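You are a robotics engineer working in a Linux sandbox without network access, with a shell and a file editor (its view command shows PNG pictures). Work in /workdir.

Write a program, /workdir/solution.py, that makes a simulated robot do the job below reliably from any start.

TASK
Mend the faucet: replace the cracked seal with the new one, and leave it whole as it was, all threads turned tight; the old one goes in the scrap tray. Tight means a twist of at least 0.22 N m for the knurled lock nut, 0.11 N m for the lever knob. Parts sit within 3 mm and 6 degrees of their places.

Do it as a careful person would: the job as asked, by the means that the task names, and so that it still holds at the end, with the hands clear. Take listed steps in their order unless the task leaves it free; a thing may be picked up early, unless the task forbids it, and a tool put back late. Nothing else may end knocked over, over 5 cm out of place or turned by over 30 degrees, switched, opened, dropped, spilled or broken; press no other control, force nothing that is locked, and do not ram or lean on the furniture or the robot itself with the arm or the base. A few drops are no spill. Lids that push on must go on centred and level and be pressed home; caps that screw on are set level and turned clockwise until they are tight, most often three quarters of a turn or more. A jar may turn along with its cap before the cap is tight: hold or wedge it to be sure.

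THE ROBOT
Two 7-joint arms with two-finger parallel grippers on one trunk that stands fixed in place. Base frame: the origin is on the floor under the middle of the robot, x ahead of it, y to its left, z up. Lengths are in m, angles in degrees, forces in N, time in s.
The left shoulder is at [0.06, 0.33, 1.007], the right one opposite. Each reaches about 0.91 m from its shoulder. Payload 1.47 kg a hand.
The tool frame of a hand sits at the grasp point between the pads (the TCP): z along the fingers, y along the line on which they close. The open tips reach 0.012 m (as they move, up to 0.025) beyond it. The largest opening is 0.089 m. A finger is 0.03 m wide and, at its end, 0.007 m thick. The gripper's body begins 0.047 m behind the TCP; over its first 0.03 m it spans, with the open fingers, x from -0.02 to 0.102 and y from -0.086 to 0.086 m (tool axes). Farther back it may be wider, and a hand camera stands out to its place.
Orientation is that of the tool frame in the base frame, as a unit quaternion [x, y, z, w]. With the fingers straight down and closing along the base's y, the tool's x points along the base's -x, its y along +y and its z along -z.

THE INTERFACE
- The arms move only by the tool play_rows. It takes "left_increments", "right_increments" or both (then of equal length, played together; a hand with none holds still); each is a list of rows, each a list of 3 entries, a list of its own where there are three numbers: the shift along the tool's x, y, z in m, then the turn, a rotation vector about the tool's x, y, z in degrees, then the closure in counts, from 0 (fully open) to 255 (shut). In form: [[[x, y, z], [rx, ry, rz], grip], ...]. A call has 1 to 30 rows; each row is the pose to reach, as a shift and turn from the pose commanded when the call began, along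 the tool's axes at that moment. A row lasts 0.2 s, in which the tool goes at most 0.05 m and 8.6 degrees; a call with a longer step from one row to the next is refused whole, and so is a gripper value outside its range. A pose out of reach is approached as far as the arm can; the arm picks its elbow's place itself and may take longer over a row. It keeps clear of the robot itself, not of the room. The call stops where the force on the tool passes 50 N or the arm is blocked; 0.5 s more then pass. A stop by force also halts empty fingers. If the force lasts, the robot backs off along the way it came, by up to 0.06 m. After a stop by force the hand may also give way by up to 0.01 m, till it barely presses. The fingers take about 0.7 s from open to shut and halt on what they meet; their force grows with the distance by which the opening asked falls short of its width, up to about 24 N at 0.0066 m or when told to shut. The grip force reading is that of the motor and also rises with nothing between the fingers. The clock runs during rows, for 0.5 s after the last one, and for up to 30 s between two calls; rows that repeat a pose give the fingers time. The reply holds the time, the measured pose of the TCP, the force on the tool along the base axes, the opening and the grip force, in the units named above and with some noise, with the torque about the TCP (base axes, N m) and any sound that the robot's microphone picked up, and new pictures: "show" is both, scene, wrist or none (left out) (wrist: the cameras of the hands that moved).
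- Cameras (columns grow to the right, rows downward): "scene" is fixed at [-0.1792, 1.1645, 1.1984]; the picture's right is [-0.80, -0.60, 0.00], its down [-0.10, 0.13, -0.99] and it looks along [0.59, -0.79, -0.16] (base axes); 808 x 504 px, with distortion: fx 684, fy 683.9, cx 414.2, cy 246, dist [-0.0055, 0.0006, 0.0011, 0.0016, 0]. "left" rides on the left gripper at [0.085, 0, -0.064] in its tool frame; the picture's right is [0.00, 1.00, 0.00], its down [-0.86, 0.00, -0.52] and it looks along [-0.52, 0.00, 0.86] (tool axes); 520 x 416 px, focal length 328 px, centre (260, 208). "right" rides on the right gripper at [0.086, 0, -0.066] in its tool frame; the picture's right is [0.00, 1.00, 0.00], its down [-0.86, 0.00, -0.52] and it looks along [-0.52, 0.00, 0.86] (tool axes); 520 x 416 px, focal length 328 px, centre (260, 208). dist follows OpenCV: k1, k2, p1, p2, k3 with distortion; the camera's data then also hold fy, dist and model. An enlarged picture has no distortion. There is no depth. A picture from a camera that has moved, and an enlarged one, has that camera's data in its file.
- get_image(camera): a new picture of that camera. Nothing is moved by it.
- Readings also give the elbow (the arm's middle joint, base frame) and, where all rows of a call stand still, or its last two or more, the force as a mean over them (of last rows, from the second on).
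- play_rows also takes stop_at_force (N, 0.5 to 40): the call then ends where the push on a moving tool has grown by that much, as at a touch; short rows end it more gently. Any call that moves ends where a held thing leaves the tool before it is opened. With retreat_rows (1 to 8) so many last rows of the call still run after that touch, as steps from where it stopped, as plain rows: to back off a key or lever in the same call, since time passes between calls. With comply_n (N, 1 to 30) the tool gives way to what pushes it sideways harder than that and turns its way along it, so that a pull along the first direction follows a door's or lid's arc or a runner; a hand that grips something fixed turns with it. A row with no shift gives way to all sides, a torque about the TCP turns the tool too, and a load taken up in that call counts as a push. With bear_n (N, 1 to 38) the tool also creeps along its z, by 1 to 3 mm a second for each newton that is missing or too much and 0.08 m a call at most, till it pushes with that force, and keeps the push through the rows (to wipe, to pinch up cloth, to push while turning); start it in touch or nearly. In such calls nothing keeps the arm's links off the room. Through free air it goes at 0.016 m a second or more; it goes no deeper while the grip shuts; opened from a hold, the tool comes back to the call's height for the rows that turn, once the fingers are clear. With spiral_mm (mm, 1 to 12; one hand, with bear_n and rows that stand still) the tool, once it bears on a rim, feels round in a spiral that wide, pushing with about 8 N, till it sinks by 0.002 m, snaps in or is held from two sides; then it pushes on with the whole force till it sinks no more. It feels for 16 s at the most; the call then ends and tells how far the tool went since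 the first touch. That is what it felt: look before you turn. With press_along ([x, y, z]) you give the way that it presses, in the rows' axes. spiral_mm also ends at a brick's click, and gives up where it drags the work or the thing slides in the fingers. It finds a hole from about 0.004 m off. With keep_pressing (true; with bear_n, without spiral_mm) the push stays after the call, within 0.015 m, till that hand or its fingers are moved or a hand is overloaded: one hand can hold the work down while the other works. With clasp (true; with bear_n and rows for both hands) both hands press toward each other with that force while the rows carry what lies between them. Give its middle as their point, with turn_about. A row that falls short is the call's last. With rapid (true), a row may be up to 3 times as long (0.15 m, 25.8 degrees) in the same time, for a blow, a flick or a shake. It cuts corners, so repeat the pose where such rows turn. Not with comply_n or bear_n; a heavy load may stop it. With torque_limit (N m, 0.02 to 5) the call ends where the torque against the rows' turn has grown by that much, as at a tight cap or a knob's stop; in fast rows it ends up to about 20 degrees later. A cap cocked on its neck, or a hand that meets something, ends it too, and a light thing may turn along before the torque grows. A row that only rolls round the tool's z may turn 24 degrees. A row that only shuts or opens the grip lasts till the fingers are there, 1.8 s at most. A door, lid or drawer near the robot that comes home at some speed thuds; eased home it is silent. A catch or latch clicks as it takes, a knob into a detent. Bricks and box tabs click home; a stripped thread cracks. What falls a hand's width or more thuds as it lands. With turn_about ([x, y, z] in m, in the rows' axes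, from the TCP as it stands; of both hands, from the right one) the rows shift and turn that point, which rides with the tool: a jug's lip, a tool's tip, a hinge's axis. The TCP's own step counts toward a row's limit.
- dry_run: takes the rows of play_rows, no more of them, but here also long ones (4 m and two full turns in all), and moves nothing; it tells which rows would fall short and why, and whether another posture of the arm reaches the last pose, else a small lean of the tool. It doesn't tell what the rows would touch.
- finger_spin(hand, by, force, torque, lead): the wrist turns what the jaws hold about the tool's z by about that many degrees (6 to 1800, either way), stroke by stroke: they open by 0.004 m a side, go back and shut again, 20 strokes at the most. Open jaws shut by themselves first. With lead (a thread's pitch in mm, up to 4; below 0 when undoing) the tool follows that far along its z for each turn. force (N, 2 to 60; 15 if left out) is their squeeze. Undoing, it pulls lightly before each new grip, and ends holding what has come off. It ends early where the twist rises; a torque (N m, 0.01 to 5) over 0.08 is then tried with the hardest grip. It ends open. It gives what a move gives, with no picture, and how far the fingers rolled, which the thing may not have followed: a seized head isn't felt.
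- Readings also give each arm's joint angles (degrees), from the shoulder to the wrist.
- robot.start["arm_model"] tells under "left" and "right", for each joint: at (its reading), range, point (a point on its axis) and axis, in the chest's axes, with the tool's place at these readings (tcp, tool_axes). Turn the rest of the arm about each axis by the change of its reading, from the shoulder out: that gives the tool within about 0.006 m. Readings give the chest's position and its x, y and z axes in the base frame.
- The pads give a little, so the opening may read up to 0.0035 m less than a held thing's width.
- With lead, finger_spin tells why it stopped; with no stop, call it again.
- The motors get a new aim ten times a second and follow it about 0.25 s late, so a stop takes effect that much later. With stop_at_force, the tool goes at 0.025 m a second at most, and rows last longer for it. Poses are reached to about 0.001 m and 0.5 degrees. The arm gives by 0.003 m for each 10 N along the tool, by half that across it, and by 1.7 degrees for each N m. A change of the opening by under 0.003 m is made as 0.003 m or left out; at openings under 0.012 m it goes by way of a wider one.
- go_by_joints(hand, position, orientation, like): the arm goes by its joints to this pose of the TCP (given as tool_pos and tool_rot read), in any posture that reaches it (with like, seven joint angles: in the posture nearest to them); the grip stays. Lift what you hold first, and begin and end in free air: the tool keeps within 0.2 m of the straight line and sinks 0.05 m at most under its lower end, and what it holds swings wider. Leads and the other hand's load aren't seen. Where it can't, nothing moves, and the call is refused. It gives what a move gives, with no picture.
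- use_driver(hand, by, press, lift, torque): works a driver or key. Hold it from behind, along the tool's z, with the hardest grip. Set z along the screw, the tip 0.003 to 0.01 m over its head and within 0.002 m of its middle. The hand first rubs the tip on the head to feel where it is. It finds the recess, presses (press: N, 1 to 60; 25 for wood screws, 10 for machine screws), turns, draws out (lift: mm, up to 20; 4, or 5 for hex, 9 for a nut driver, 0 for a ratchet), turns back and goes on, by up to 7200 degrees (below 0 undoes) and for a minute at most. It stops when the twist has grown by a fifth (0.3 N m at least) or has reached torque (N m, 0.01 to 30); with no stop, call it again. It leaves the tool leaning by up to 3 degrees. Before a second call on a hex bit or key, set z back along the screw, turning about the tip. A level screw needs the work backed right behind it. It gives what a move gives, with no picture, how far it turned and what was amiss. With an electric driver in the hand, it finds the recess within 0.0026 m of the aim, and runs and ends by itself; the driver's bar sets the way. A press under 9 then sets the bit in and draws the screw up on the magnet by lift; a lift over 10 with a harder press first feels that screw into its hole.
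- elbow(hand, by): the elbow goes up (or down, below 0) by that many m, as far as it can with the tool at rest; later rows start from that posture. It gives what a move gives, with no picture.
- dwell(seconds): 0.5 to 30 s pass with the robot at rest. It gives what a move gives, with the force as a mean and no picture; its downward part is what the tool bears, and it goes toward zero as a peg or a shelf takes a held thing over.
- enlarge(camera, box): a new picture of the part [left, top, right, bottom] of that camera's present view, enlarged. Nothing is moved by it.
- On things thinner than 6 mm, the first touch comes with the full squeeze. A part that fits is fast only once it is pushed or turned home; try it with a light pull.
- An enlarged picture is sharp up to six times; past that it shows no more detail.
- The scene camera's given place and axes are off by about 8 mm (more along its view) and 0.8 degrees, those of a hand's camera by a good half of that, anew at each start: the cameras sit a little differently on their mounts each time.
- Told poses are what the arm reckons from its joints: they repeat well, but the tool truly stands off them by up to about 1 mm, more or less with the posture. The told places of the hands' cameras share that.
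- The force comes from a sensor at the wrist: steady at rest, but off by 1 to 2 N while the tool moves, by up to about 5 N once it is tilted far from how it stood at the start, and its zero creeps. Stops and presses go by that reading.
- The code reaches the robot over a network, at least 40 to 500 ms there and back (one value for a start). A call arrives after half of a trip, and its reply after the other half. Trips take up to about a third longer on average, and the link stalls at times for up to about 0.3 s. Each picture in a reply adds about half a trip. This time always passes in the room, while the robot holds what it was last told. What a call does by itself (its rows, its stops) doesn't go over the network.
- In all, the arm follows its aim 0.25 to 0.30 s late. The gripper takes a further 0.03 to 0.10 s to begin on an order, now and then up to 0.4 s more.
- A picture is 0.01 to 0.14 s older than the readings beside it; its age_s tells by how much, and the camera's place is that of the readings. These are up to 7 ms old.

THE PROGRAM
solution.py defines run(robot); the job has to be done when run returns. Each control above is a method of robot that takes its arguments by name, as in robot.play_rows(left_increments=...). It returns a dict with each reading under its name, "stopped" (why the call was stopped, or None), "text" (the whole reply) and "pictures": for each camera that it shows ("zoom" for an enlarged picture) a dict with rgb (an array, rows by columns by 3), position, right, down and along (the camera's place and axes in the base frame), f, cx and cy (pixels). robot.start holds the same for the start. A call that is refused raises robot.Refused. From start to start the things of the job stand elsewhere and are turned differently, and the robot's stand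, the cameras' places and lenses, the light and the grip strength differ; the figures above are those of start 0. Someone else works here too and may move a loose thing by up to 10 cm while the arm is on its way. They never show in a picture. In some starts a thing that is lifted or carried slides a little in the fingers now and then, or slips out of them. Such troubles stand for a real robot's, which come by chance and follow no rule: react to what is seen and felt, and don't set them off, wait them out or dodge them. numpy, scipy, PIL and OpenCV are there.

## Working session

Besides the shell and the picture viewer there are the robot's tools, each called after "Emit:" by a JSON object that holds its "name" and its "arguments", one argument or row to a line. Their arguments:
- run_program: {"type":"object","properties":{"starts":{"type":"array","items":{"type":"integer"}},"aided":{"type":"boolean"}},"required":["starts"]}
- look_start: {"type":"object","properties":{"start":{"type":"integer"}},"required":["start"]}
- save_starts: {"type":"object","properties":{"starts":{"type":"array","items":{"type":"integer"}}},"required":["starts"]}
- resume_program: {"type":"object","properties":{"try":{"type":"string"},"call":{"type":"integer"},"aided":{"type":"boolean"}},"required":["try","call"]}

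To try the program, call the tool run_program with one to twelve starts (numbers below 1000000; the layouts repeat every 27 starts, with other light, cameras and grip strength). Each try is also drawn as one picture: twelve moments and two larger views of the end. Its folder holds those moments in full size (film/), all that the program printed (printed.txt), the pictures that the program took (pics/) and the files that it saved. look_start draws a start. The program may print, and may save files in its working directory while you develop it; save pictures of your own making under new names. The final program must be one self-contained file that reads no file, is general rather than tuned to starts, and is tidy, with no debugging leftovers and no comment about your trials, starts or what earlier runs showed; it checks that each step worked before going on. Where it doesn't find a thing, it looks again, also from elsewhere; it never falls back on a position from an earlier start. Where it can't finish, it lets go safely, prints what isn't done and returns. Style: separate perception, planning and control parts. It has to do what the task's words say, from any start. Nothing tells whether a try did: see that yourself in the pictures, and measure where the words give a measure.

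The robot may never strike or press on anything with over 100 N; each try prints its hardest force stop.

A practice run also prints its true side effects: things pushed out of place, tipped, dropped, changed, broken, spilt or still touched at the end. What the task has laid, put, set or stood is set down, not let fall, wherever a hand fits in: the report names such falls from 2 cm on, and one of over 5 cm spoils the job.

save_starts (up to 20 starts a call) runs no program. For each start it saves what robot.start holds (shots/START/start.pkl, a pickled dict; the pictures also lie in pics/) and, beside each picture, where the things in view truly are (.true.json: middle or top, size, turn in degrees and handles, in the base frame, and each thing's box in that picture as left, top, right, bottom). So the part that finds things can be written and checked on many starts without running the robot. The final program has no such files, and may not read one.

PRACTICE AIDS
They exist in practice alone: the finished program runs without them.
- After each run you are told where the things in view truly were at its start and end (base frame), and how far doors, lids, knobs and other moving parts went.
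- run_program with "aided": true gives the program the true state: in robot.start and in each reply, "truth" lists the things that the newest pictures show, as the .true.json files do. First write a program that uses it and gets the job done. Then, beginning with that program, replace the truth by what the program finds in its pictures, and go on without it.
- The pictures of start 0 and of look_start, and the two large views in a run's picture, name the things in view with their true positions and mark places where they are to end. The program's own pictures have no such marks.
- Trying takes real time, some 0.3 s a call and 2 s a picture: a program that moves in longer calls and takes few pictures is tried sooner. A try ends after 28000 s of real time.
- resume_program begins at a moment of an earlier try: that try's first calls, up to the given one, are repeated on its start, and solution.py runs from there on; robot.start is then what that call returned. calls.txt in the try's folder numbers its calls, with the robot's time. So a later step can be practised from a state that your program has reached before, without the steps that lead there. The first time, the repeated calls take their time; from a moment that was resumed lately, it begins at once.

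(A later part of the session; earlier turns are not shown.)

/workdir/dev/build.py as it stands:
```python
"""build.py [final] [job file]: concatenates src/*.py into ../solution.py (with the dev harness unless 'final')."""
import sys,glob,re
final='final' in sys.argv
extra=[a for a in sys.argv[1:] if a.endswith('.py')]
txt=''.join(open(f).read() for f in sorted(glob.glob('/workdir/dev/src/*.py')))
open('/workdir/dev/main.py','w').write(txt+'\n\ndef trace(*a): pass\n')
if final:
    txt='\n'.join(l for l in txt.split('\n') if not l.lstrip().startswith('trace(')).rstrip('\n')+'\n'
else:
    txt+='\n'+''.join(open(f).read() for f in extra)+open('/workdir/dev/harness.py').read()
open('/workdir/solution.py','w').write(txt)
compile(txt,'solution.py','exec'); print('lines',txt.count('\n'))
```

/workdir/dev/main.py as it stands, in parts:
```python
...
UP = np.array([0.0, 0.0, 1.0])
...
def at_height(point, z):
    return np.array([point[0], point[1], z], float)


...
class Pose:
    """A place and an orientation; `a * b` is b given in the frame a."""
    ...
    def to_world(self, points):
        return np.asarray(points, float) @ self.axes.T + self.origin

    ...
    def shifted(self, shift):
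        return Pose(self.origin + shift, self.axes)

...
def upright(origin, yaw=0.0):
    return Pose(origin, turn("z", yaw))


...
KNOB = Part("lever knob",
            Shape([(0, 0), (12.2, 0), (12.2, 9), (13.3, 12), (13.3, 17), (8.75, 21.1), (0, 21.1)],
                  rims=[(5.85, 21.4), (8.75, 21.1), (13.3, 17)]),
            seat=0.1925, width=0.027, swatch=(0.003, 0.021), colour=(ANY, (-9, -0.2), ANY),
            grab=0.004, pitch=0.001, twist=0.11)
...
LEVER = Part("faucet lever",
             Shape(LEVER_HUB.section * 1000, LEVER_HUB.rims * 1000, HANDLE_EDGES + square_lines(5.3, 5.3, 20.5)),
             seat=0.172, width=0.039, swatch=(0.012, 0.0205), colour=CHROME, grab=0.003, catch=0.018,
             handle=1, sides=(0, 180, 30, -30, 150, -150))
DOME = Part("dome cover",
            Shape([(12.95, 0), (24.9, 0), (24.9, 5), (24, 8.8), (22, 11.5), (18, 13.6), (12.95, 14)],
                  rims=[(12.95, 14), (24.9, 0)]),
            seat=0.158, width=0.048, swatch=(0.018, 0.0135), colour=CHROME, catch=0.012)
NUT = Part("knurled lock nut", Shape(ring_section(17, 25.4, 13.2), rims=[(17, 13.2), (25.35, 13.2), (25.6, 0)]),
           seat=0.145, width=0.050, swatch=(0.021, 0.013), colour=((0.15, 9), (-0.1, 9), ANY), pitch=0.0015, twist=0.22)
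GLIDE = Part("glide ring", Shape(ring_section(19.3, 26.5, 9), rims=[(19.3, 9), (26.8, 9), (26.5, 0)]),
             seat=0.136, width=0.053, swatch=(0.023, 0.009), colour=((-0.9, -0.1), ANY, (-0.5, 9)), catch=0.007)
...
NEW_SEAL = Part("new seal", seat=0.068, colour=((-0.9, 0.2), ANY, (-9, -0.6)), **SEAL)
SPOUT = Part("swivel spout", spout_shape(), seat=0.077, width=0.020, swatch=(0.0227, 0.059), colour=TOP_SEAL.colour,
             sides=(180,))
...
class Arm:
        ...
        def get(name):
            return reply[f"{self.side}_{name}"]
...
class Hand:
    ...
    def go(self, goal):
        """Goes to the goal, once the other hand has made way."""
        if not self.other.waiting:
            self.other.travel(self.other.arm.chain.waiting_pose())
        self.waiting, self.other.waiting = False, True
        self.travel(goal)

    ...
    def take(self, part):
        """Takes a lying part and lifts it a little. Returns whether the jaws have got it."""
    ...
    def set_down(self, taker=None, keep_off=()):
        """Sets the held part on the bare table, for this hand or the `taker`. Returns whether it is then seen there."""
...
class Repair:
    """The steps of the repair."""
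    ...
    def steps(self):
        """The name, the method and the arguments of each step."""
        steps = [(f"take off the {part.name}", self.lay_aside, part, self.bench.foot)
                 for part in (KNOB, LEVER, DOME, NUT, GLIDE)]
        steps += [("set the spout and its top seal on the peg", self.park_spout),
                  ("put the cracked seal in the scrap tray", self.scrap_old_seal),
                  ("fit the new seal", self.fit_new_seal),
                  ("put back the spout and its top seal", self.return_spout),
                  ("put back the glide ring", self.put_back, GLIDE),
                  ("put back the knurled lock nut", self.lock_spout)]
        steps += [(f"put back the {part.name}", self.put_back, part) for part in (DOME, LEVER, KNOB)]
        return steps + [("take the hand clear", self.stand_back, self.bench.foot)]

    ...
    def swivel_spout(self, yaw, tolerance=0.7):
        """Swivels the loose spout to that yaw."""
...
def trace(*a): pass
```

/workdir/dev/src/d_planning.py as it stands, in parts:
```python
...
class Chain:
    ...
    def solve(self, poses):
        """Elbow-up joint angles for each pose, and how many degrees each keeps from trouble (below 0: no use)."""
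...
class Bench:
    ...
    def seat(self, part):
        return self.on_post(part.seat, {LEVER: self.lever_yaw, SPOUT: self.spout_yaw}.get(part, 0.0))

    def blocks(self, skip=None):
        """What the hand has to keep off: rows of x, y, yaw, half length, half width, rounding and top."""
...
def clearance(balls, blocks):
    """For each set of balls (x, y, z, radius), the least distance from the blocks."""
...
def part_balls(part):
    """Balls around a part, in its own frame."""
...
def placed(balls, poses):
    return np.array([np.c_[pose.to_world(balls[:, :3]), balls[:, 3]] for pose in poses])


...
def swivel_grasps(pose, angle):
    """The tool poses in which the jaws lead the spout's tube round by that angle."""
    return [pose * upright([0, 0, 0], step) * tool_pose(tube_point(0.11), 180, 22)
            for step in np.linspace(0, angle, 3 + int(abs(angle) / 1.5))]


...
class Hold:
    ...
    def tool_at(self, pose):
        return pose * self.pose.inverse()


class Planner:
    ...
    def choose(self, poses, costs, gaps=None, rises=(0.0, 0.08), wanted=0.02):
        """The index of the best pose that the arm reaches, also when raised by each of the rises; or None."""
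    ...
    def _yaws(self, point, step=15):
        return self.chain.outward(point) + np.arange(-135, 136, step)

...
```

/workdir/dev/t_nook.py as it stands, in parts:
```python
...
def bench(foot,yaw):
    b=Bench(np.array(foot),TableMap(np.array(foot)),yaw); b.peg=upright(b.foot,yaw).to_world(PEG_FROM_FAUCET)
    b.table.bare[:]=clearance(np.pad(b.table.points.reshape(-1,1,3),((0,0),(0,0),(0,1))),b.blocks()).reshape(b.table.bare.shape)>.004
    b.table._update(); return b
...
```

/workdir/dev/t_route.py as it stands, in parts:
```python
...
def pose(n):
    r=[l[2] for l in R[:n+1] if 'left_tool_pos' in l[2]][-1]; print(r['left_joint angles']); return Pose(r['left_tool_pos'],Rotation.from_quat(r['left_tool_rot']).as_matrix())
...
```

```bash
cd /workdir/dev; cat > exp_under.py <<'EOF'

# ---------------- experiment: lay a part where the spout's tube will be over it ----------------
def _lay_at(rep, part, pose):
    hand, arm = rep.hand, rep.arm
    for _ in range(4):
        if not hand.take(part): continue
        yaws = rep.planner._yaws(pose.origin); poses = [upright(pose.origin, y) for y in yaws]
        tools = [hand.hold.tool_at(p) for p in poses]
        gaps = np.minimum(rep.planner.gaps(tools, part.width + 0.016, part), clearance(placed(part_balls(part), poses) * [1, 1, 0, 1], rep.bench.blocks(part)))
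        best = rep.planner.choose(tools, np.zeros(len(tools)), gaps)
        if best is None: trace('cannot lay'); hand.set_down(); return
        def over(*a): hand.go(tools[best].shifted(UP * 0.075)); return tools[best]
        hand._over_free_place = over
        ok = hand.set_down(); del hand._over_free_place
        trace('LAID', part.name, ok, rep.bench.places.get(part))
        if ok: return
def _under_post(rep, part, rng):
    _lay_at(rep, part, Pose(at_height(rep.bench.seat(SPOUT).to_world([rng.uniform(.12, .15), rng.uniform(-.02, .005), 0]), rep.bench.foot[2])))
def _under_peg(rep, rng):
    b = rep.bench; home = b.places[SPOUT]
    for angle in (40, -40, 60, -60):
        aside = home * upright([0, 0, 0], angle); g = swivel_grasps(home, angle)
        if min(clearance(placed(part_balls(SPOUT)[2:], [aside]), b.blocks(SPOUT))[0], rep.planner.gaps(g, .045, SPOUT).min()) > .003 and rep.arm.chain.solve(g)[1].min() > -10:
            rep.swivel_spout(aside.yaw, 3)
            _lay_at(rep, NEW_SEAL, Pose(at_height(home.to_world([.1, 0, 0]), b.foot[2])))
            rep.swivel_spout(home.yaw); return
_plain_steps = Repair.steps
def _exp_steps(s):
    steps = _plain_steps(s); rng = np.random.default_rng(); names = [x[0] for x in steps]
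    part = [DOME, KNOB, LEVER, NUT, GLIDE, DOME, KNOB][rng.integers(7)]
    steps.insert(names.index("put back the spout and its top seal"), ("exp under post " + part.name, _under_post, s, part, rng))
    if rng.random() < .4: steps.insert(names.index("fit the new seal"), ("exp under peg", _under_peg, s, rng))
    return steps
Repair.steps = _exp_steps
EOF
python3 build.py exp_under.py; cat t_smoke.py | head -20
```

```text
lines 2495
from off import *
R=Run('049_start63'); st=R.log[0][2]
chest=Pose(st['chest position'],np.array(st['chest axes']).T); ch=Chain(st['arm_model']['left'],chest)
b=R.bench(320); P=Planner(ch,R.cam,b)
print(P.peg_pose().yaw,P.steep_yaw())
h=Hold(OLD_SEAL, Pose([0.003, 0, 0.016], tool_axes(0, 25).T),.02); g=P.over_tray(h); print(g.origin,tool_angles(g.axes),(g*h.pose).origin,b.tray.origin)
print([p.origin for p in P.route(tool_pose(b.foot+UP*.25,0,30),g.shifted(UP*.1),.05)])
h=Hold(NUT,grip_pose(NUT,np.zeros(3),0).inverse(),.05); print(P.parking(h,ch).origin)
print(P.grasp(NUT,b.places[NUT],.06).origin,P.viewpoint(b.foot,.33).origin)
v=R.view(339); print(fit_held(v,SPOUT.shape,SPOUT_HELD,.006,6,.06,np.zeros(3)).score)
print(find_tray(R.view(29),b.foot[2]).origin)
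```

Emit:
{"name": "run_program", "arguments": {
  "starts": [3001,3002,3005,3008,3010,3011,3013,3014,3017,3020],
  "aided": true
}}

```text
start 3001: the program ran to its end; ended at 969 s after 572 calls; force stops 0; side effects: fc spout on the floor; fc upper on the floor; picture: runs/073_start3001/film.png
truly, at the start (base frame, m): new seal middle [0.733, -0.009, 0.744], turned 0.0 degrees; swivel spout middle [0.641, 0.288, 0.868], turned -70.0 degrees; blue top seal middle [0.67, 0.21, 0.871], turned -90.0 degrees; glide ring middle [0.67, 0.21, 0.88], turned -90.0 degrees; dome cover middle [0.67, 0.21, 0.905], turned -90.0 degrees; faucet lever middle [0.67, 0.179, 0.923], turned -90.0 degrees; knurled lock nut middle [0.67, 0.21, 0.891], turned -90.0 degrees; lever knob middle [0.67, 0.21, 0.943], turned -90.0 degrees; cracked seal middle [0.67, 0.21, 0.812], turned -90.0 degrees; scrap tray top [0.557, 0.014, 0.743], turned -149.0 degrees
truly, at the end (base frame, m): swivel spout middle [1.338, 0.699, 0.02], turned 140.0 degrees; blue top seal middle [1.921, 0.904, 0.026], turned 179.0 degrees; glide ring middle [0.631, 0.344, 0.744], turned 29.0 degrees; faucet lever middle [0.709, 0.464, 0.751], turned 11.0 degrees; knurled lock nut middle [0.534, 0.458, 0.746], turned 16.0 degrees; cabinet floor panel middle [0.605, -0.522, 0.749], turned -90.0 degrees
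Stopped: the spout with its top seal is not to be seen. Not done: put back the spout and its top seal; put back the glide ring; put back the knurled lock nut; put back the dome cover; put back the faucet lever; put back the lever knob; take the hand clear.
calls 572 pics 54 sim 968.8 real 1082 cpu 22

start 3002: the program ran to its end; ended at 2054 s after 1044 calls; force stops 0; side effects: none; picture: runs/073_start3002/film.png
truly, at the start (base frame, m): new seal middle [0.489, 0.139, 0.744], turned -39.0 degrees; swivel spout middle [0.641, 0.188, 0.868], turned -70.0 degrees; blue top seal middle [0.67, 0.11, 0.871], turned -90.0 degrees; glide ring middle [0.67, 0.11, 0.88], turned -90.0 degrees; dome cover middle [0.67, 0.11, 0.905], turned -90.0 degrees; faucet lever middle [0.67, 0.079, 0.923], turned -90.0 degrees; knurled lock nut middle [0.67, 0.11, 0.891], turned -90.0 degrees; lever knob middle [0.67, 0.11, 0.943], turned -90.0 degrees; cracked seal middle [0.67, 0.11, 0.812], turned -90.0 degrees; scrap tray top [0.645, -0.175, 0.743], turned -90.0 degrees
truly, at the end (base frame, m): new seal middle [0.669, 0.11, 0.812], turned 5.0 degrees; swivel spout middle [0.642, 0.188, 0.868], turned -70.0 degrees; blue top seal middle [0.67, 0.109, 0.871], turned -91.0 degrees; glide ring middle [0.67, 0.109, 0.88], turned -88.0 degrees; dome cover middle [0.67, 0.11, 0.905], turned -89.0 degrees; faucet lever middle [0.669, 0.078, 0.923], turned -91.0 degrees; knurled lock nut middle [0.67, 0.11, 0.891], turned 172.0 degrees; lever knob middle [0.67, 0.11, 0.943], turned 27.0 degrees; cracked seal middle [0.643, -0.173, 0.748], turned 172.0 degrees; scrap tray top [0.645, -0.175, 0.743], turned -90.0 degrees; leg socket middle [0.51,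 -0.397, 0.762], turned 0.0 degrees; cabinet floor panel middle [0.605, -0.622, 0.749], turned -90.0 degrees; scrap tray middle [0.645, -0.175, 0.754], turned -90.0 degrees; leg socket middle [0.612, -0.397, 0.762], turned 0.0 degrees
The faucet is mended.
calls 1044 pics 108 sim 2053.5 real 2250 cpu 46

start 3005: the program ran to its end; ended at 2641 s after 1236 calls; force stops 0; side effects: none; picture: runs/073_start3005/film.png
truly, at the start (base frame, m): new seal middle [0.71, -0.048, 0.744], turned -90.0 degrees; swivel spout middle [0.641, 0.238, 0.868], turned -70.0 degrees; blue top seal middle [0.67, 0.16, 0.871], turned -90.0 degrees; glide ring middle [0.67, 0.16, 0.88], turned -90.0 degrees; dome cover middle [0.67, 0.16, 0.905], turned -90.0 degrees; faucet lever middle [0.67, 0.129, 0.923], turned -90.0 degrees; knurled lock nut middle [0.67, 0.16, 0.891], turned -90.0 degrees; lever knob middle [0.67, 0.16, 0.943], turned -90.0 degrees; cracked seal middle [0.67, 0.16, 0.812], turned -90.0 degrees; scrap tray top [0.594, -0.009, 0.743], turned 15.0 degrees
truly, at the end (base frame, m): new seal middle [0.669, 0.16, 0.812], turned -115.0 degrees; swivel spout middle [0.642, 0.238, 0.868], turned -71.0 degrees; glide ring middle [0.67, 0.159, 0.88], turned -90.0 degrees; dome cover middle [0.67, 0.16, 0.905], turned -105.0 degrees; faucet lever middle [0.671, 0.128, 0.923], turned -89.0 degrees; knurled lock nut middle [0.67, 0.16, 0.891], turned -31.0 degrees; lever knob middle [0.67, 0.16, 0.943], turned 28.0 degrees; cracked seal middle [0.595, -0.009, 0.748], turned -107.0 degrees; scrap tray top [0.594, -0.009, 0.743], turned 15.0 degrees; scrap tray middle [0.594, -0.009, 0.754], turned 15.0 degrees; cabinet floor panel middle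 [0.605, -0.572, 0.749], turned -90.0 degrees; leg socket middle [0.51, -0.347, 0.762], turned 0.0 degrees
The faucet is mended.
calls 1236 pics 128 sim 2641.2 real 2928 cpu 54

start 3008: the program ran to its end; ended at 714 s after 341 calls; force stops 0; side effects: none; picture: runs/073_start3008/film.png
truly, at the start (base frame, m): new seal middle [0.654, 0.322, 0.744], turned -169.0 degrees; swivel spout middle [0.641, 0.288, 0.868], turned -70.0 degrees; blue top seal middle [0.67, 0.21, 0.871], turned -90.0 degrees; glide ring middle [0.67, 0.21, 0.88], turned -90.0 degrees; dome cover middle [0.67, 0.21, 0.905], turned -90.0 degrees; faucet lever middle [0.67, 0.179, 0.923], turned -90.0 degrees; knurled lock nut middle [0.67, 0.21, 0.891], turned -90.0 degrees; lever knob middle [0.67, 0.21, 0.943], turned -90.0 degrees; cracked seal middle [0.67, 0.21, 0.812], turned -90.0 degrees; scrap tray top [0.581, 0.002, 0.743], turned -148.0 degrees
truly, at the end (base frame, m): new seal middle [0.654, 0.322, 0.744], turned -169.0 degrees; swivel spout middle [0.741, 0.44, 0.807], turned -70.0 degrees; blue top seal middle [0.755, 0.398, 0.852], turned -99.0 degrees; glide ring middle [0.486, 0.106, 0.744], turned -90.0 degrees; dome cover middle [0.502, 0.283, 0.747], turned -100.0 degrees; faucet lever middle [0.71, 0.464, 0.751], turned 11.0 degrees; knurled lock nut middle [0.534, 0.458, 0.746], turned 14.0 degrees; lever knob middle [0.519, 0.185, 0.75], turned 174.0 degrees; cracked seal middle [0.671, 0.21, 0.812], turned -88.0 degrees; scrap tray top [0.581, 0.002, 0.743], turned -148.0 degrees; cabinet floor panel middle [0.605, -0.522, 0.749], turned -90.0 degrees
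Stopped: the spout with its top seal is not to be seen. Not done: set the spout and its top seal on the peg; put the cracked seal in the scrap tray; exp under peg; fit the new seal; exp under post dome cover; put back the spout and its top seal; put back the glide ring; put back the knurled lock nut; put back the dome cover; put back the faucet lever; put back the lever knob; take the hand clear.
calls 341 pics 32 sim 713.6 real 833 cpu 16

start 3010: the program ran to its end; ended at 1828 s after 840 calls; force stops 0; side effects: none; picture: runs/073_start3010/film.png
truly, at the start (base frame, m): new seal middle [0.579, 0.13, 0.744], turned 75.0 degrees; swivel spout middle [0.568, 0.269, 0.868], turned -25.0 degrees; blue top seal middle [0.644, 0.233, 0.871], turned -45.0 degrees; glide ring middle [0.644, 0.233, 0.88], turned -45.0 degrees; dome cover middle [0.644, 0.233, 0.905], turned -45.0 degrees; faucet lever middle [0.666, 0.211, 0.923], turned -45.0 degrees; knurled lock nut middle [0.644, 0.233, 0.891], turned -45.0 degrees; lever knob middle [0.644, 0.233, 0.943], turned -45.0 degrees; cracked seal middle [0.644, 0.233, 0.812], turned -45.0 degrees; scrap tray top [0.827, 0.014, 0.743], turned -45.0 degrees
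truly, at the end (base frame, m): new seal middle [0.643, 0.233, 0.812], turned 116.0 degrees; swivel spout middle [0.568, 0.268, 0.868], turned -25.0 degrees; blue top seal middle [0.644, 0.233, 0.871], turned -45.0 degrees; glide ring middle [0.644, 0.233, 0.88], turned -39.0 degrees; dome cover middle [0.644, 0.233, 0.905], turned -44.0 degrees; faucet lever middle [0.666, 0.211, 0.923], turned -45.0 degrees; knurled lock nut middle [0.644, 0.233, 0.891], turned 24.0 degrees; lever knob middle [0.644, 0.233, 0.943], turned -109.0 degrees; cracked seal middle [0.825, 0.014, 0.748], turned -97.0 degrees; scrap tray top [0.827, 0.014, 0.743], turned -45.0 degrees; scrap tray middle [0.827, 0.014, 0.754], turned -45.0 degrees
The faucet is mended.
calls 840 pics 96 sim 1827.6 real 2061 cpu 39

start 3011: the program ran to its end; ended at 3123 s after 1561 calls; force stops 0; side effects: none; picture: runs/073_start3011/film.png
truly, at the start (base frame, m): new seal middle [0.485, 0.059, 0.744], turned 28.0 degrees; swivel spout middle [0.641, 0.138, 0.868], turned -70.0 degrees; blue top seal middle [0.67, 0.06, 0.871], turned -90.0 degrees; glide ring middle [0.67, 0.06, 0.88], turned -90.0 degrees; dome cover middle [0.67, 0.06, 0.905], turned -90.0 degrees; faucet lever middle [0.67, 0.029, 0.923], turned -90.0 degrees; knurled lock nut middle [0.67, 0.06, 0.891], turned -90.0 degrees; lever knob middle [0.67, 0.06, 0.943], turned -90.0 degrees; cracked seal middle [0.67, 0.06, 0.812], turned -90.0 degrees; scrap tray top [0.542, -0.115, 0.743], turned 76.0 degrees
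truly, at the end (base frame, m): new seal middle [0.669, 0.06, 0.812], turned 100.0 degrees; swivel spout middle [0.641, 0.138, 0.868], turned -69.0 degrees; blue top seal middle [0.67, 0.059, 0.871], turned -90.0 degrees; glide ring middle [0.67, 0.059, 0.88], turned -106.0 degrees; dome cover middle [0.67, 0.06, 0.905], turned -119.0 degrees; faucet lever middle [0.67, 0.028, 0.923], turned -90.0 degrees; knurled lock nut middle [0.67, 0.06, 0.891], turned 155.0 degrees; lever knob middle [0.67, 0.06, 0.943], turned 64.0 degrees; cracked seal middle [0.543, -0.114, 0.748], turned 127.0 degrees; scrap tray top [0.543, -0.115, 0.743], turned 76.0 degrees; scrap tray middle [0.543, -0.115, 0.754], turned 76.0 degrees; faucet leaflet middle [0.916, -0.084, 0.873], turned -96.0 degrees; leg socket middle [0.51, -0.447, 0.762], turned 0.0 degrees; cabinet floor panel middle [0.605, -0.672, 0.749], turned -90.0 degrees; leg socket middle [0.51, -0.365, 0.762], turned 0.0 degrees; leg socket middle [0.612, -0.447, 0.762], turned 0.0 degrees
The faucet is mended.
calls 1561 pics 232 sim 3122.5 real 3443 cpu 122

start 3013: the program ran to its end; ended at 1429 s after 695 calls; force stops 0; side effects: none; picture: runs/073_start3013/film.png
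truly, at the start (base frame, m): new seal middle [0.578, 0.068, 0.744], turned -108.0 degrees; swivel spout middle [0.568, 0.198, 0.868], turned -25.0 degrees; blue top seal middle [0.643, 0.163, 0.871], turned -45.0 degrees; glide ring middle [0.643, 0.163, 0.88], turned -45.0 degrees; dome cover middle [0.644, 0.162, 0.905], turned -45.0 degrees; faucet lever middle [0.666, 0.14, 0.923], turned -45.0 degrees; knurled lock nut middle [0.644, 0.162, 0.891], turned -45.0 degrees; lever knob middle [0.644, 0.162, 0.943], turned -45.0 degrees; cracked seal middle [0.644, 0.162, 0.812], turned -45.0 degrees; scrap tray top [0.827, -0.057, 0.743], turned -45.0 degrees
truly, at the end (base frame, m): new seal middle [0.643, 0.163, 0.812], turned -74.0 degrees; swivel spout middle [0.568, 0.198, 0.868], turned -25.0 degrees; blue top seal middle [0.644, 0.162, 0.871], turned -47.0 degrees; glide ring middle [0.644, 0.162, 0.88], turned -46.0 degrees; dome cover middle [0.643, 0.162, 0.905], turned -46.0 degrees; faucet lever middle [0.666, 0.14, 0.923], turned -44.0 degrees; knurled lock nut middle [0.644, 0.162, 0.891], turned 72.0 degrees; lever knob middle [0.644, 0.162, 0.943], turned -103.0 degrees; cracked seal middle [0.817, -0.056, 0.748], turned -99.0 degrees; scrap tray top [0.827, -0.057, 0.743], turned -45.0 degrees; faucet leaflet middle [0.913, 0.217, 0.873], turned -46.0 degrees; scrap tray middle [0.827, -0.057, 0.754], turned -45.0 degrees
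The faucet is mended.
calls 695 pics 77 sim 1428.7 real 1672 cpu 30

start 3014: the program ran to its end; ended at 2064 s after 905 calls; force stops 0; side effects: none; picture: runs/073_start3014/film.png
truly, at the start (base frame, m): new seal middle [0.602, 0.139, 0.744], turned -26.0 degrees; swivel spout middle [0.691, 0.338, 0.868], turned -70.0 degrees; blue top seal middle [0.72, 0.26, 0.871], turned -90.0 degrees; glide ring middle [0.72, 0.26, 0.88], turned -90.0 degrees; dome cover middle [0.72, 0.26, 0.905], turned -90.0 degrees; faucet lever middle [0.72, 0.229, 0.923], turned -90.0 degrees; knurled lock nut middle [0.72, 0.26, 0.891], turned -90.0 degrees; lever knob middle [0.72, 0.26, 0.943], turned -90.0 degrees; cracked seal middle [0.72, 0.26, 0.812], turned -90.0 degrees; scrap tray top [0.695, -0.025, 0.743], turned -90.0 degrees
truly, at the end (base frame, m): new seal middle [0.719, 0.26, 0.812], turned -65.0 degrees; swivel spout middle [0.692, 0.338, 0.868], turned -70.0 degrees; blue top seal middle [0.72, 0.259, 0.871], turned -91.0 degrees; glide ring middle [0.72, 0.259, 0.88], turned -99.0 degrees; dome cover middle [0.72, 0.26, 0.905], turned -90.0 degrees; faucet lever middle [0.721, 0.229, 0.923], turned -89.0 degrees; knurled lock nut middle [0.72, 0.26, 0.891], turned 24.0 degrees; lever knob middle [0.72, 0.26, 0.943], turned -150.0 degrees; cracked seal middle [0.693, -0.019, 0.748], turned 160.0 degrees; scrap tray middle [0.695, -0.025, 0.754], turned -90.0 degrees; faucet leaflet middle [1.032, 0.13, 0.873], turned -93.0 degrees
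The faucet is mended.
calls 905 pics 98 sim 2064.2 real 2229 cpu 38

start 3017: the program ran to its end; ended at 1438 s after 717 calls; force stops 0; side effects: none; picture: runs/073_start3017/film.png
truly, at the start (base frame, m): new seal middle [0.593, -0.026, 0.744], turned -154.0 degrees; swivel spout middle [0.568, 0.198, 0.868], turned -25.0 degrees; blue top seal middle [0.643, 0.163, 0.871], turned -45.0 degrees; glide ring middle [0.643, 0.163, 0.88], turned -45.0 degrees; dome cover middle [0.643, 0.163, 0.905], turned -45.0 degrees; faucet lever middle [0.666, 0.14, 0.923], turned -45.0 degrees; knurled lock nut middle [0.643, 0.163, 0.891], turned -45.0 degrees; lever knob middle [0.643, 0.163, 0.943], turned -45.0 degrees; cracked seal middle [0.643, 0.163, 0.812], turned -45.0 degrees; scrap tray top [0.827, -0.057, 0.743], turned -45.0 degrees
truly, at the end (base frame, m): new seal middle [0.643, 0.162, 0.812], turned -81.0 degrees; swivel spout middle [0.568, 0.197, 0.868], turned -25.0 degrees; blue top seal middle [0.644, 0.162, 0.871], turned -44.0 degrees; glide ring middle [0.644, 0.162, 0.88], turned -43.0 degrees; dome cover middle [0.644, 0.163, 0.905], turned -46.0 degrees; faucet lever middle [0.666, 0.141, 0.923], turned -45.0 degrees; knurled lock nut middle [0.643, 0.163, 0.891], turned 73.0 degrees; lever knob middle [0.643, 0.163, 0.943], turned -101.0 degrees; cracked seal middle [0.826, -0.055, 0.748], turned -110.0 degrees; scrap tray top [0.828, -0.056, 0.743], turned -45.0 degrees; scrap tray middle [0.828, -0.056, 0.754], turned -45.0 degrees
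The faucet is mended.
calls 717 pics 79 sim 1438.0 real 1624 cpu 30

start 3020: the program ran to its end; ended at 2472 s after 1142 calls; force stops 0; side effects: none; picture: runs/073_start3020/film.png
truly, at the start (base frame, m): new seal middle [0.713, -0.101, 0.744], turned -95.0 degrees; swivel spout middle [0.641, 0.188, 0.868], turned -70.0 degrees; blue top seal middle [0.67, 0.11, 0.871], turned -90.0 degrees; glide ring middle [0.67, 0.11, 0.88], turned -90.0 degrees; dome cover middle [0.67, 0.11, 0.905], turned -90.0 degrees; faucet lever middle [0.67, 0.079, 0.923], turned -90.0 degrees; knurled lock nut middle [0.67, 0.11, 0.891], turned -90.0 degrees; lever knob middle [0.67, 0.11, 0.943], turned -90.0 degrees; cracked seal middle [0.67, 0.11, 0.812], turned -90.0 degrees; scrap tray top [0.574, -0.115, 0.743], turned -46.0 degrees; leg socket middle [0.51, -0.315, 0.762], turned 0.0 degrees; scrap tray middle [0.574, -0.115, 0.754], turned -46.0 degrees
truly, at the end (base frame, m): new seal middle [0.669, 0.11, 0.812], turned 17.0 degrees; swivel spout middle [0.642, 0.188, 0.868], turned -70.0 degrees; blue top seal middle [0.67, 0.109, 0.871], turned -92.0 degrees; glide ring middle [0.67, 0.109, 0.88], turned -90.0 degrees; dome cover middle [0.67, 0.11, 0.905], turned -89.0 degrees; faucet lever middle [0.67, 0.079, 0.923], turned -89.0 degrees; knurled lock nut middle [0.67, 0.11, 0.891], turned -50.0 degrees; lever knob middle [0.67, 0.11, 0.943], turned -105.0 degrees; cracked seal middle [0.572, -0.113, 0.748], turned -110.0 degrees; scrap tray top [0.574, -0.115, 0.743], turned -46.0 degrees; scrap tray middle [0.574, -0.115, 0.754], turned -46.0 degrees; leg socket middle [0.51, -0.397, 0.762], turned 0.0 degrees; cabinet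 floor panel middle [0.605, -0.622, 0.749], turned -90.0 degrees
The faucet is mended.
calls 1142 pics 122 sim 2472.2 real 2695 cpu 50
```

```bash
cd /workdir/runs; for s in 3001 3008; do echo == $s; tail -32 073_start$s/trace.txt | cut -c1-170; done
```

```text
== 3001
[507 875s] at [0.485  0.1219 0.8226] [-10.9  -0.2   0.1] [ 24.   13.1   2.2 126.6  -0.8  40.5  15.8]
      TRUE new seal [0.67  0.21  0.812] yaw 43.0 tilt 0
[508 875s] lying glide ring <[0.4846 0.122  0.7392] yaw 18.8 lean 0.0> 0.6723 None
[512 882s] table touch 0.4354 True
[514 884s] grip glide ring 0.0532 27.6 [0.3 0.  0. ]
      TRUE glide ring [0.485 0.121 0.745] yaw -58.0 tilt 0
[515 884s] held glide ring [ 0.0009 -0.0005  0.0246] change [ 0.4762  0.5067 -0.6029] [-0.   0.3  0. ] 0.6166 world <[0.4852 0.1225 0.739 ] yaw -10.9 lean 0.3>
[516 886s] sloped 0.2652 0.2652
[522 897s] at [0.6295 0.3443 0.8378] [76.8 -0.2 -0. ] [ 10.6  28.  -13.9 102.2   8.6  50.9  69.6]
[524 902s] down [-0.068   0.1104  0.3355]
      TRUE glide ring [0.631 0.344 0.744] yaw 29.0 tilt 0
[528 905s] lying glide ring <[0.6297 0.3446 0.7392] yaw 76.2 lean 0.0> 0.7286 [-0.3744 -0.0669  0.4178]
[528 905s] LAID glide ring True <[0.6297 0.3446 0.7392] yaw 76.2 lean 0.0>
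[528 905s] ===== put back the spout and its top seal
[532 916s] at [0.6441 0.276  0.9632] [-69.3  25.8  -0.1] [ -7.8  16.8   5.7 100.7  27.4  57.3 -85.6]
[533 916s] post [-0.2462  0.127   0.    ] 0.5719
[539 925s] at [0.7388 0.4261 0.8732] [-69.4  25.9   0.1] [-18.2  47.3   3.8  66.8  25.6  65.8 -95.7]
[540 925s] tube [0.508500573437069]
[540 925s] spout <[0.7639 0.3606 0.7512] yaw 110.4 lean 0.0> 0.5085
[543 930s] grip swivel spout 0.0205 27.9 [-0.2 -0.4  0.7]
[544 930s] held swivel spout [ 0.0408 -0.0004  0.077 ] change [-0.4079 -0.4126  0.4351] [-0.   0.3 -0. ] 0.5533 world <[0.7647 0.3603 0.751 ] yaw 110.6 lean 0.5>
      TRUE swivel spout [0.736 0.439 0.875] yaw -70.0 tilt 1
      TRUE blue top seal [0.765 0.36  0.88 ] yaw -89.0 tilt 1
[546 935s] held swivel spout [ 0.0411 -0.0003  0.077 ] change [-0.2869  0.104   0.1122] [ 0.   0.3 -0. ] 0.6206 world <[0.7649 0.3602 0.8246] yaw 110.6 lean 0.7>
      STOP[547] stopped in row 7 (left hand): the held thing left the tool; the commanded pose is now the measured one
      SOUND ['heard: thud, thud']
      SOUND ['heard: thud, thud, thud']
[552 945s] at [0.6441 0.2759 1.0138] [-69.3  25.3  -0.5] [ -8.5  15.1   6.1  94.8  25.1  64.6 -81.8]
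[567 964s] at [0.7341 0.4249 1.0618] [-69.5  25.8   0.3] [-23.1  52.8  20.8  28.7   9.   95.3 -79.2]
      TRUE swivel spout [1.338 0.699 0.02 ] yaw 140.0 tilt 90
      TRUE blue top seal [1.921 0.904 0.026] yaw 179.0 tilt 90
[568 964s] spout height [ 0.  0. 34.] 0
== 3008
[296 626s] held swivel spout [0.0395 0.0005 0.077 ] change [ 0.7478  0.4963 -0.0952] [-0. -0. -0.] 0.6001 world <[0.6693 0.2115 0.8171] yaw 110.8 lean 0.3>
      TRUE swivel spout [0.641 0.289 0.986] yaw -70.0 tilt 1
      TRUE blue top seal [0.67  0.21  0.991] yaw -89.0 tilt 1
      TRUE cracked seal [0.671 0.21  0.812] yaw -88.0 tilt 0
[298 634s] held swivel spout [0.0402 0.0008 0.073 ] change [1.1407 0.2864 3.875 ] [ 0.   3.7 -0. ] 0.2819 world <[0.6696 0.2116 0.9628] yaw 110.7 lean 3.5>
      TRUE blue top seal [0.67 0.21 0.99] yaw -89.0 tilt 1
[299 634s] held swivel spout [0.0296 0.0005 0.0969] change [  0.1699   0.0062 -22.281 ] [ 0.   0.3 -0. ] 0.5562 world <[0.6702 0.2108 0.9366] yaw 110.7 lean 0.1>
      TRUE swivel spout [0.641 0.289 1.008] yaw -70.0 tilt 1
      TRUE blue top seal [0.67  0.21  1.013] yaw -89.0 tilt 1
[301 639s] held swivel spout [0.0296 0.0005 0.0976] change [-0.2976 -0.048  -0.5958] [-0.   0.2  0. ] 0.5578 world <[0.6703 0.2107 0.9584] yaw 110.7 lean 0.3>
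[308 653s] at [0.7429 0.4247 0.905 ] [-70.4  25.5  -0. ] [ -9.8  48.  -10.9  60.6  35.   74.  -98. ]
      TRUE swivel spout [0.738 0.439 0.88 ] yaw -71.0 tilt 1
      TRUE blue top seal [0.766 0.359 0.884] yaw -90.0 tilt 1
[309 653s] held swivel spout [0.0294 0.0005 0.0977] change [ 0.1491  0.035  -0.2299] [-0.  -0.2 -0. ] 0.5514 world <[0.7654 0.36   0.8294] yaw 109.6 lean 0.3>
      TRUE swivel spout [0.738 0.438 0.862] yaw -71.0 tilt 1
      TRUE blue top seal [0.765 0.358 0.866] yaw -90.0 tilt 1
[312 658s] held swivel spout [0.0293 0.0005 0.0978] change [ 0.0234  0.035  -0.0214] [ 0. -0.  0.] 0.6655 world <[0.7649 0.3589 0.8113] yaw 109.7 lean 0.3>
[314 664s] enter spout -0.00541 [0. 0. 0.] [-0.6  1.9 -1.5]
      TRUE swivel spout [0.737 0.44  0.861] yaw -71.0 tilt 3
      TRUE blue top seal [0.764 0.36  0.869] yaw -91.0 tilt 3
[317 667s] held swivel spout [0.0324 0.0007 0.0959] change [-1.9082  0.2126  3.0189] [0.  2.3 0. ] 0.6474 world <[0.7648 0.3591 0.8141] yaw 109.7 lean 2.0>
[319 673s] enter spout -0.006549 [0.7 0.  0. ] [-1.   1.1 -1.5]
[321 676s] seat spout 0.04349 [ 0.9 -1.1 -0.8]
[323 679s] seat spout 0.03751 [ 1.1 -1.8 -1.2]
[325 684s] seat spout 0.01201 [ 1.7 -1.3  1.8]
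[327 688s] seat spout 0.01167 [ 1.  -2.   1.6]
[329 691s] seat spout 0.01048 [ 1.4 -2.   1.5]
[331 694s] seat spout 0.009751 [ 1.3 -2.   1.3]
[336 701s] at [0.7419 0.4254 0.8945] [-70.3  26.    0.2] [-11.5  47.7  -7.9  62.7  33.7  71.6 -98.5]
      TRUE swivel spout [0.741 0.44  0.807] yaw -70.0 tilt 42
      TRUE blue top seal [0.755 0.398 0.852] yaw -99.0 tilt 42
[337 701s] spout height [ 0.  0. 34.] 0
```

```bash
cd /workdir/runs; for d in 073_*; do echo == $d; grep -E "exp under|LAID|cannot lay|uncover|swivelled|dropped|SOUND|poke|drawn" $d/trace.txt | cut -c1-150; done
```

```text
== 073_start3001
[375 655s] ===== exp under peg
[387 682s] swivelled -39.82  [ 0.3 -0.7  0.7]
[410 713s] cannot lay
[434 756s] swivelled 39.87  [-0.8 -2.9  1.4]
[502 866s] ===== exp under post glide ring
[528 905s] LAID glide ring True <[0.6297 0.3446 0.7392] yaw 76.2 lean 0.0>
      SOUND ['heard: thud, thud']
      SOUND ['heard: thud, thud, thud']
== 073_start3002
      SOUND ['heard: thud']
[289 552s] dropped glide ring <[0.5325 0.3594 0.8135] yaw 3.8 lean 0.1>
[382 720s] ===== exp under peg
[400 756s] swivelled -39.69  [ 0.3 -1.6  2.6]
[436 812s] LAID new seal True <[0.7466 0.3592 0.7389] yaw 47.5 lean 0.0>
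[449 840s] swivelled 39.53  [-0.7  0.5  0.6]
[466 868s] swivelled 1.099  [-1.1 -0.7  1.5]
[484 897s] uncover new seal <[0.7466 0.3592 0.7389] yaw 47.5 lean 0.0> 25
[499 927s] swivelled -25.13  [ 1.1 -0.3  3.2]
[517 959s] poke [ 0.1915 -0.1933 -0.2193] [47.4342 -7.     -0.    ] [0.   0.06 0.  ]  [ 0.1 -0.3  0.3]
[518 964s] drawn [-0.1085 60.1067 -0.4193]  [0.5 0.1 0.2]
[567 1044s] swivelled 24.15  [-0.9 -2.   0.7]
[587 1076s] swivelled 1.368  [-2.3  0.2  2.4]
[644 1174s] ===== exp under post knurled lock nut
[676 1225s] LAID knurled lock nut True <[0.621  0.2418 0.7389] yaw -69.0 lean 0.0>
[758 1363s] swivelled -1.398  [-0.7  0.1  0.5]
[765 1373s] uncover knurled lock nut <[0.621  0.2418 0.7389] yaw -69.0 lean 0.0> 25
[773 1390s] swivelled -25  [-3.2  0.9  0.9]
[819 1464s] swivelled 24.83  [-0.8 -2.3  0.6]
== 073_start3005
[380 750s] ===== exp under peg
[394 782s] swivelled -40.17  [-1.2  0.7  0.1]
[421 825s] cannot lay
[446 876s] swivelled 39.9  [-0.9 -2.8  1.9]
[512 997s] ===== exp under post lever knob
[563 1098s] LAID lever knob True <[0.6309 0.2933 0.7403] yaw 56.5 lean 0.0>
[649 1256s] swivelled -0.7153  [ 1.1  0.1 -0.4]
[804 1625s] uncover lever knob <[0.6309 0.2933 0.7403] yaw 56.5 lean 0.0> 25
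[948 1921s] swivelled -23.74  [ 1.1 -0.6 -1.2]
[964 1947s] swivelled -3.136  [-1.4  0.6 -1. ]
[1010 2027s] swivelled 25.62  [-0.8  0.9 -0.8]
[1027 2056s] swivelled -1.143  [-0.4 -1.1 -0.3]
== 073_start3008
== 073_start3010
      SOUND ['heard: thud']
[269 562s] dropped knurled lock nut <[0.6976 0.4652 0.829 ] yaw 17.2 lean 0.2>
[434 888s] ===== exp under post knurled lock nut
[461 936s] LAID knurled lock nut True <[0.5266 0.2821 0.7405] yaw -50.9 lean 0.0>
[575 1140s] swivelled -1  [ 1.8 -0.7  0. ]
[581 1149s] uncover knurled lock nut <[0.5266 0.2821 0.7405] yaw -50.9 lean 0.0> 25
[591 1170s] swivelled -25  [-0.4  0.9  0. ]
[642 1260s] swivelled 25.46  [-0.3  0.   0. ]
== 073_start3011
[681 1235s] ===== exp under peg
[698 1270s] swivelled -40.13  [ 3.9 -2.   0.6]
[721 1308s] cannot lay
[746 1355s] swivelled 40.21  [-1.5  1.7  0.1]
[811 1472s] ===== exp under post lever knob
[835 1510s] LAID lever knob True <[0.6251 0.2031 0.7404] yaw -12.7 lean 0.0>
[1126 2106s] uncover lever knob <[0.6251 0.2031 0.7404] yaw -12.7 lean 0.0> 25
[1298 2453s] swivelled -23.76  [ 1.3  1.2 -0.4]
[1346 2532s] swivelled 24.55  [-0.7  0.8 -0.4]
== 073_start3013
[421 770s] ===== exp under post glide ring
[436 792s] cannot lay
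== 073_start3014
[374 806s] ===== exp under peg
[390 843s] swivelled -40.65  [1.2 1.3 0.1]
[428 915s] LAID new seal True <[0.7195 0.4435 0.7402] yaw 114.7 lean 0.0>
[441 950s] swivelled 39.86  [-2.2 -0.3  0.5]
[456 977s] uncover new seal <[0.7195 0.4435 0.7402] yaw 114.7 lean 0.0> 25
[467 1003s] swivelled -25.05  [-1.2  0.   0.1]
[519 1105s] swivelled 24.69  [-0.5  0.9  2.1]
[576 1220s] ===== exp under post faucet lever
[593 1251s] cannot lay
== 073_start3017
[430 772s] ===== exp under post knurled lock nut
[446 795s] cannot lay
[534 937s] swivelled -0.8489  [ 0.6 -0.5  0.6]
== 073_start3020
[496 963s] ===== exp under post lever knob
[523 1009s] LAID lever knob True <[0.6339 0.2479 0.7404] yaw -23.2 lean 0.0>
[714 1460s] uncover lever knob <[0.6339 0.2479 0.7404] yaw -23.2 lean 0.0> 25
[857 1757s] swivelled -24.09  [1.6 1.2 0.5]
[900 1832s] swivelled 17.83  [-0.2  0.5  1.3]
[917 1860s] swivelled -1.608  [2.4 1.6 0.6]
[930 1884s] swivelled -0.7172  [ 1.9 -0.1  0.6]
```

```bash
cd /workdir/runs; cat 0{57,63,71,73}_*/trace.txt | grep "enter spout" | awk '{printf "%d\n", $5*1000}' | sort -n | uniq -c | tr '\n' ';'; echo; cat 0{57,63,71,73}_*/trace.txt | grep "seat spout" | awk '{printf "%d\n", $5*1000}' | sort -n | uniq -c | tr '\n' ';'; echo; grep -E "=====|forms|dropped|SOUND" 073_start3011/trace.txt | cut -c1-130 | awk '/forms/{n++; next} {if(n) print "   forms x" n; n=0; print}'; sed -n '/^\[857 /,/^\[900 /p' 073_start3020/trace.txt | cut -c1-150
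```

```text
     30 -12;     27 -11;      2 -10;      1 -9;      2 -6;      4 -5;      6 -4;      7 -3;      4 -2;      7 -1;      6 0;      2 1;
      2 -2;     12 -1;     47 0;      1 3;      1 5;      1 9;      1 10;      1 11;      1 12;      1 16;      1 18;      1 19;      1 20;      1 22;      1 25;      1 30;      1 32;      1 37;      1 43;
[40 76s] ===== take off the lever knob
[130 260s] ===== take off the faucet lever
[150 297s] ===== take off the dome cover
[173 341s] ===== take off the knurled lock nut
[264 530s] ===== take off the glide ring
[285 572s] ===== set the spout and its top seal on the peg
[323 639s] ===== put the cracked seal in the scrap tray
   forms x73
[681 1235s] ===== exp under peg
[754 1368s] ===== fit the new seal
[811 1472s] ===== exp under post lever knob
[835 1510s] ===== put back the spout and its top seal
[875 1582s] ===== put back the glide ring
[905 1635s] ===== put back the knurled lock nut
   forms x2
[1062 2001s] ===== put back the dome cover
[1097 2058s] ===== put back the faucet lever
[1126 2106s] ===== put back the lever knob
[1558 3117s] ===== take the hand clear
[857 1757s] swivelled -24.09  [1.6 1.2 0.5]
[863 1768s] at [0.6348 0.1166 1.0477] [-20.   31.   -0.3] [ 17.8   4.9   2.6 110.1  -0.3  33.9   0.7]
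      TRUE new seal [0.671 0.111 0.813] yaw 35.0 tilt 1
      TRUE swivel spout [0.611 0.17  0.866] yaw -46.0 tilt 1
      TRUE blue top seal [0.67  0.11  0.872] yaw -67.0 tilt 1
[864 1768s] spout yaw 133.9 0.4669
[868 1777s] at [0.6337 0.2516 0.8334] [-83.2  34.9  -0. ] [  -2.2   29.9   -1.   103.6   45.6   54.  -116.4]
[869 1777s] lying lever knob <[0.6341 0.2475 0.7404] yaw -23.2 lean 0.0> 0.521 [ 0.7859 -1.2209 -0.7939]
[873 1786s] table touch -0.1875 True
[876 1790s] grip lever knob 0.0264 27.7 [0.8 0.7 0.1]
      TRUE lever knob [0.634 0.248 0.751] yaw 176.0 tilt 0
[877 1790s] held lever knob [-0.0161  0.0004  0.0285] change [-0.392  -0.3761  0.3903] [0.  0.4 0. ] 0.5779 world <[0.6333 0.2478 0.7406] yaw -83.2 le
[881 1798s] at [0.6602 0.2816 0.8485] [-64.8  35.4   0.3] [  -1.8   27.3   -2.7  106.6   52.2   44.9 -106.8]
      TRUE lever knob [0.661 0.279 0.825] yaw -165.0 tilt 0
[882 1798s] park lever knob <[0.6617 0.278  0.7404] yaw -64.9 lean 0.0> 0.06093
[884 1803s] down [ 0.0225 -0.1072 -0.3899]
      TRUE lever knob [0.661 0.278 0.75 ] yaw -165.0 tilt 0
[888 1807s] lying lever knob <[0.6615 0.2776 0.7404] yaw -64.8 lean 0.0> 0.4951 [ 0.7628 -1.1591 -0.831 ]
[892 1816s] at [0.6353 0.1164 1.0476] [-19.9  31.   -0.2] [ 19.1   5.    1.4 109.9  -0.3  34.    0.7]
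[893 1816s] spout yaw 127.2 0.4749
[897 1824s] at [0.6033 0.1978 0.9252] [-52.6  22.   -0.2] [  9.7   9.7   0.  117.8  24.3  38.8 -60.1]
[900 1832s] swivelled 17.83  [-0.2  0.5  1.3]cat: '057_*/trace.txt': No such file or directory
cat: '057_*/trace.txt': No such file or directory
```

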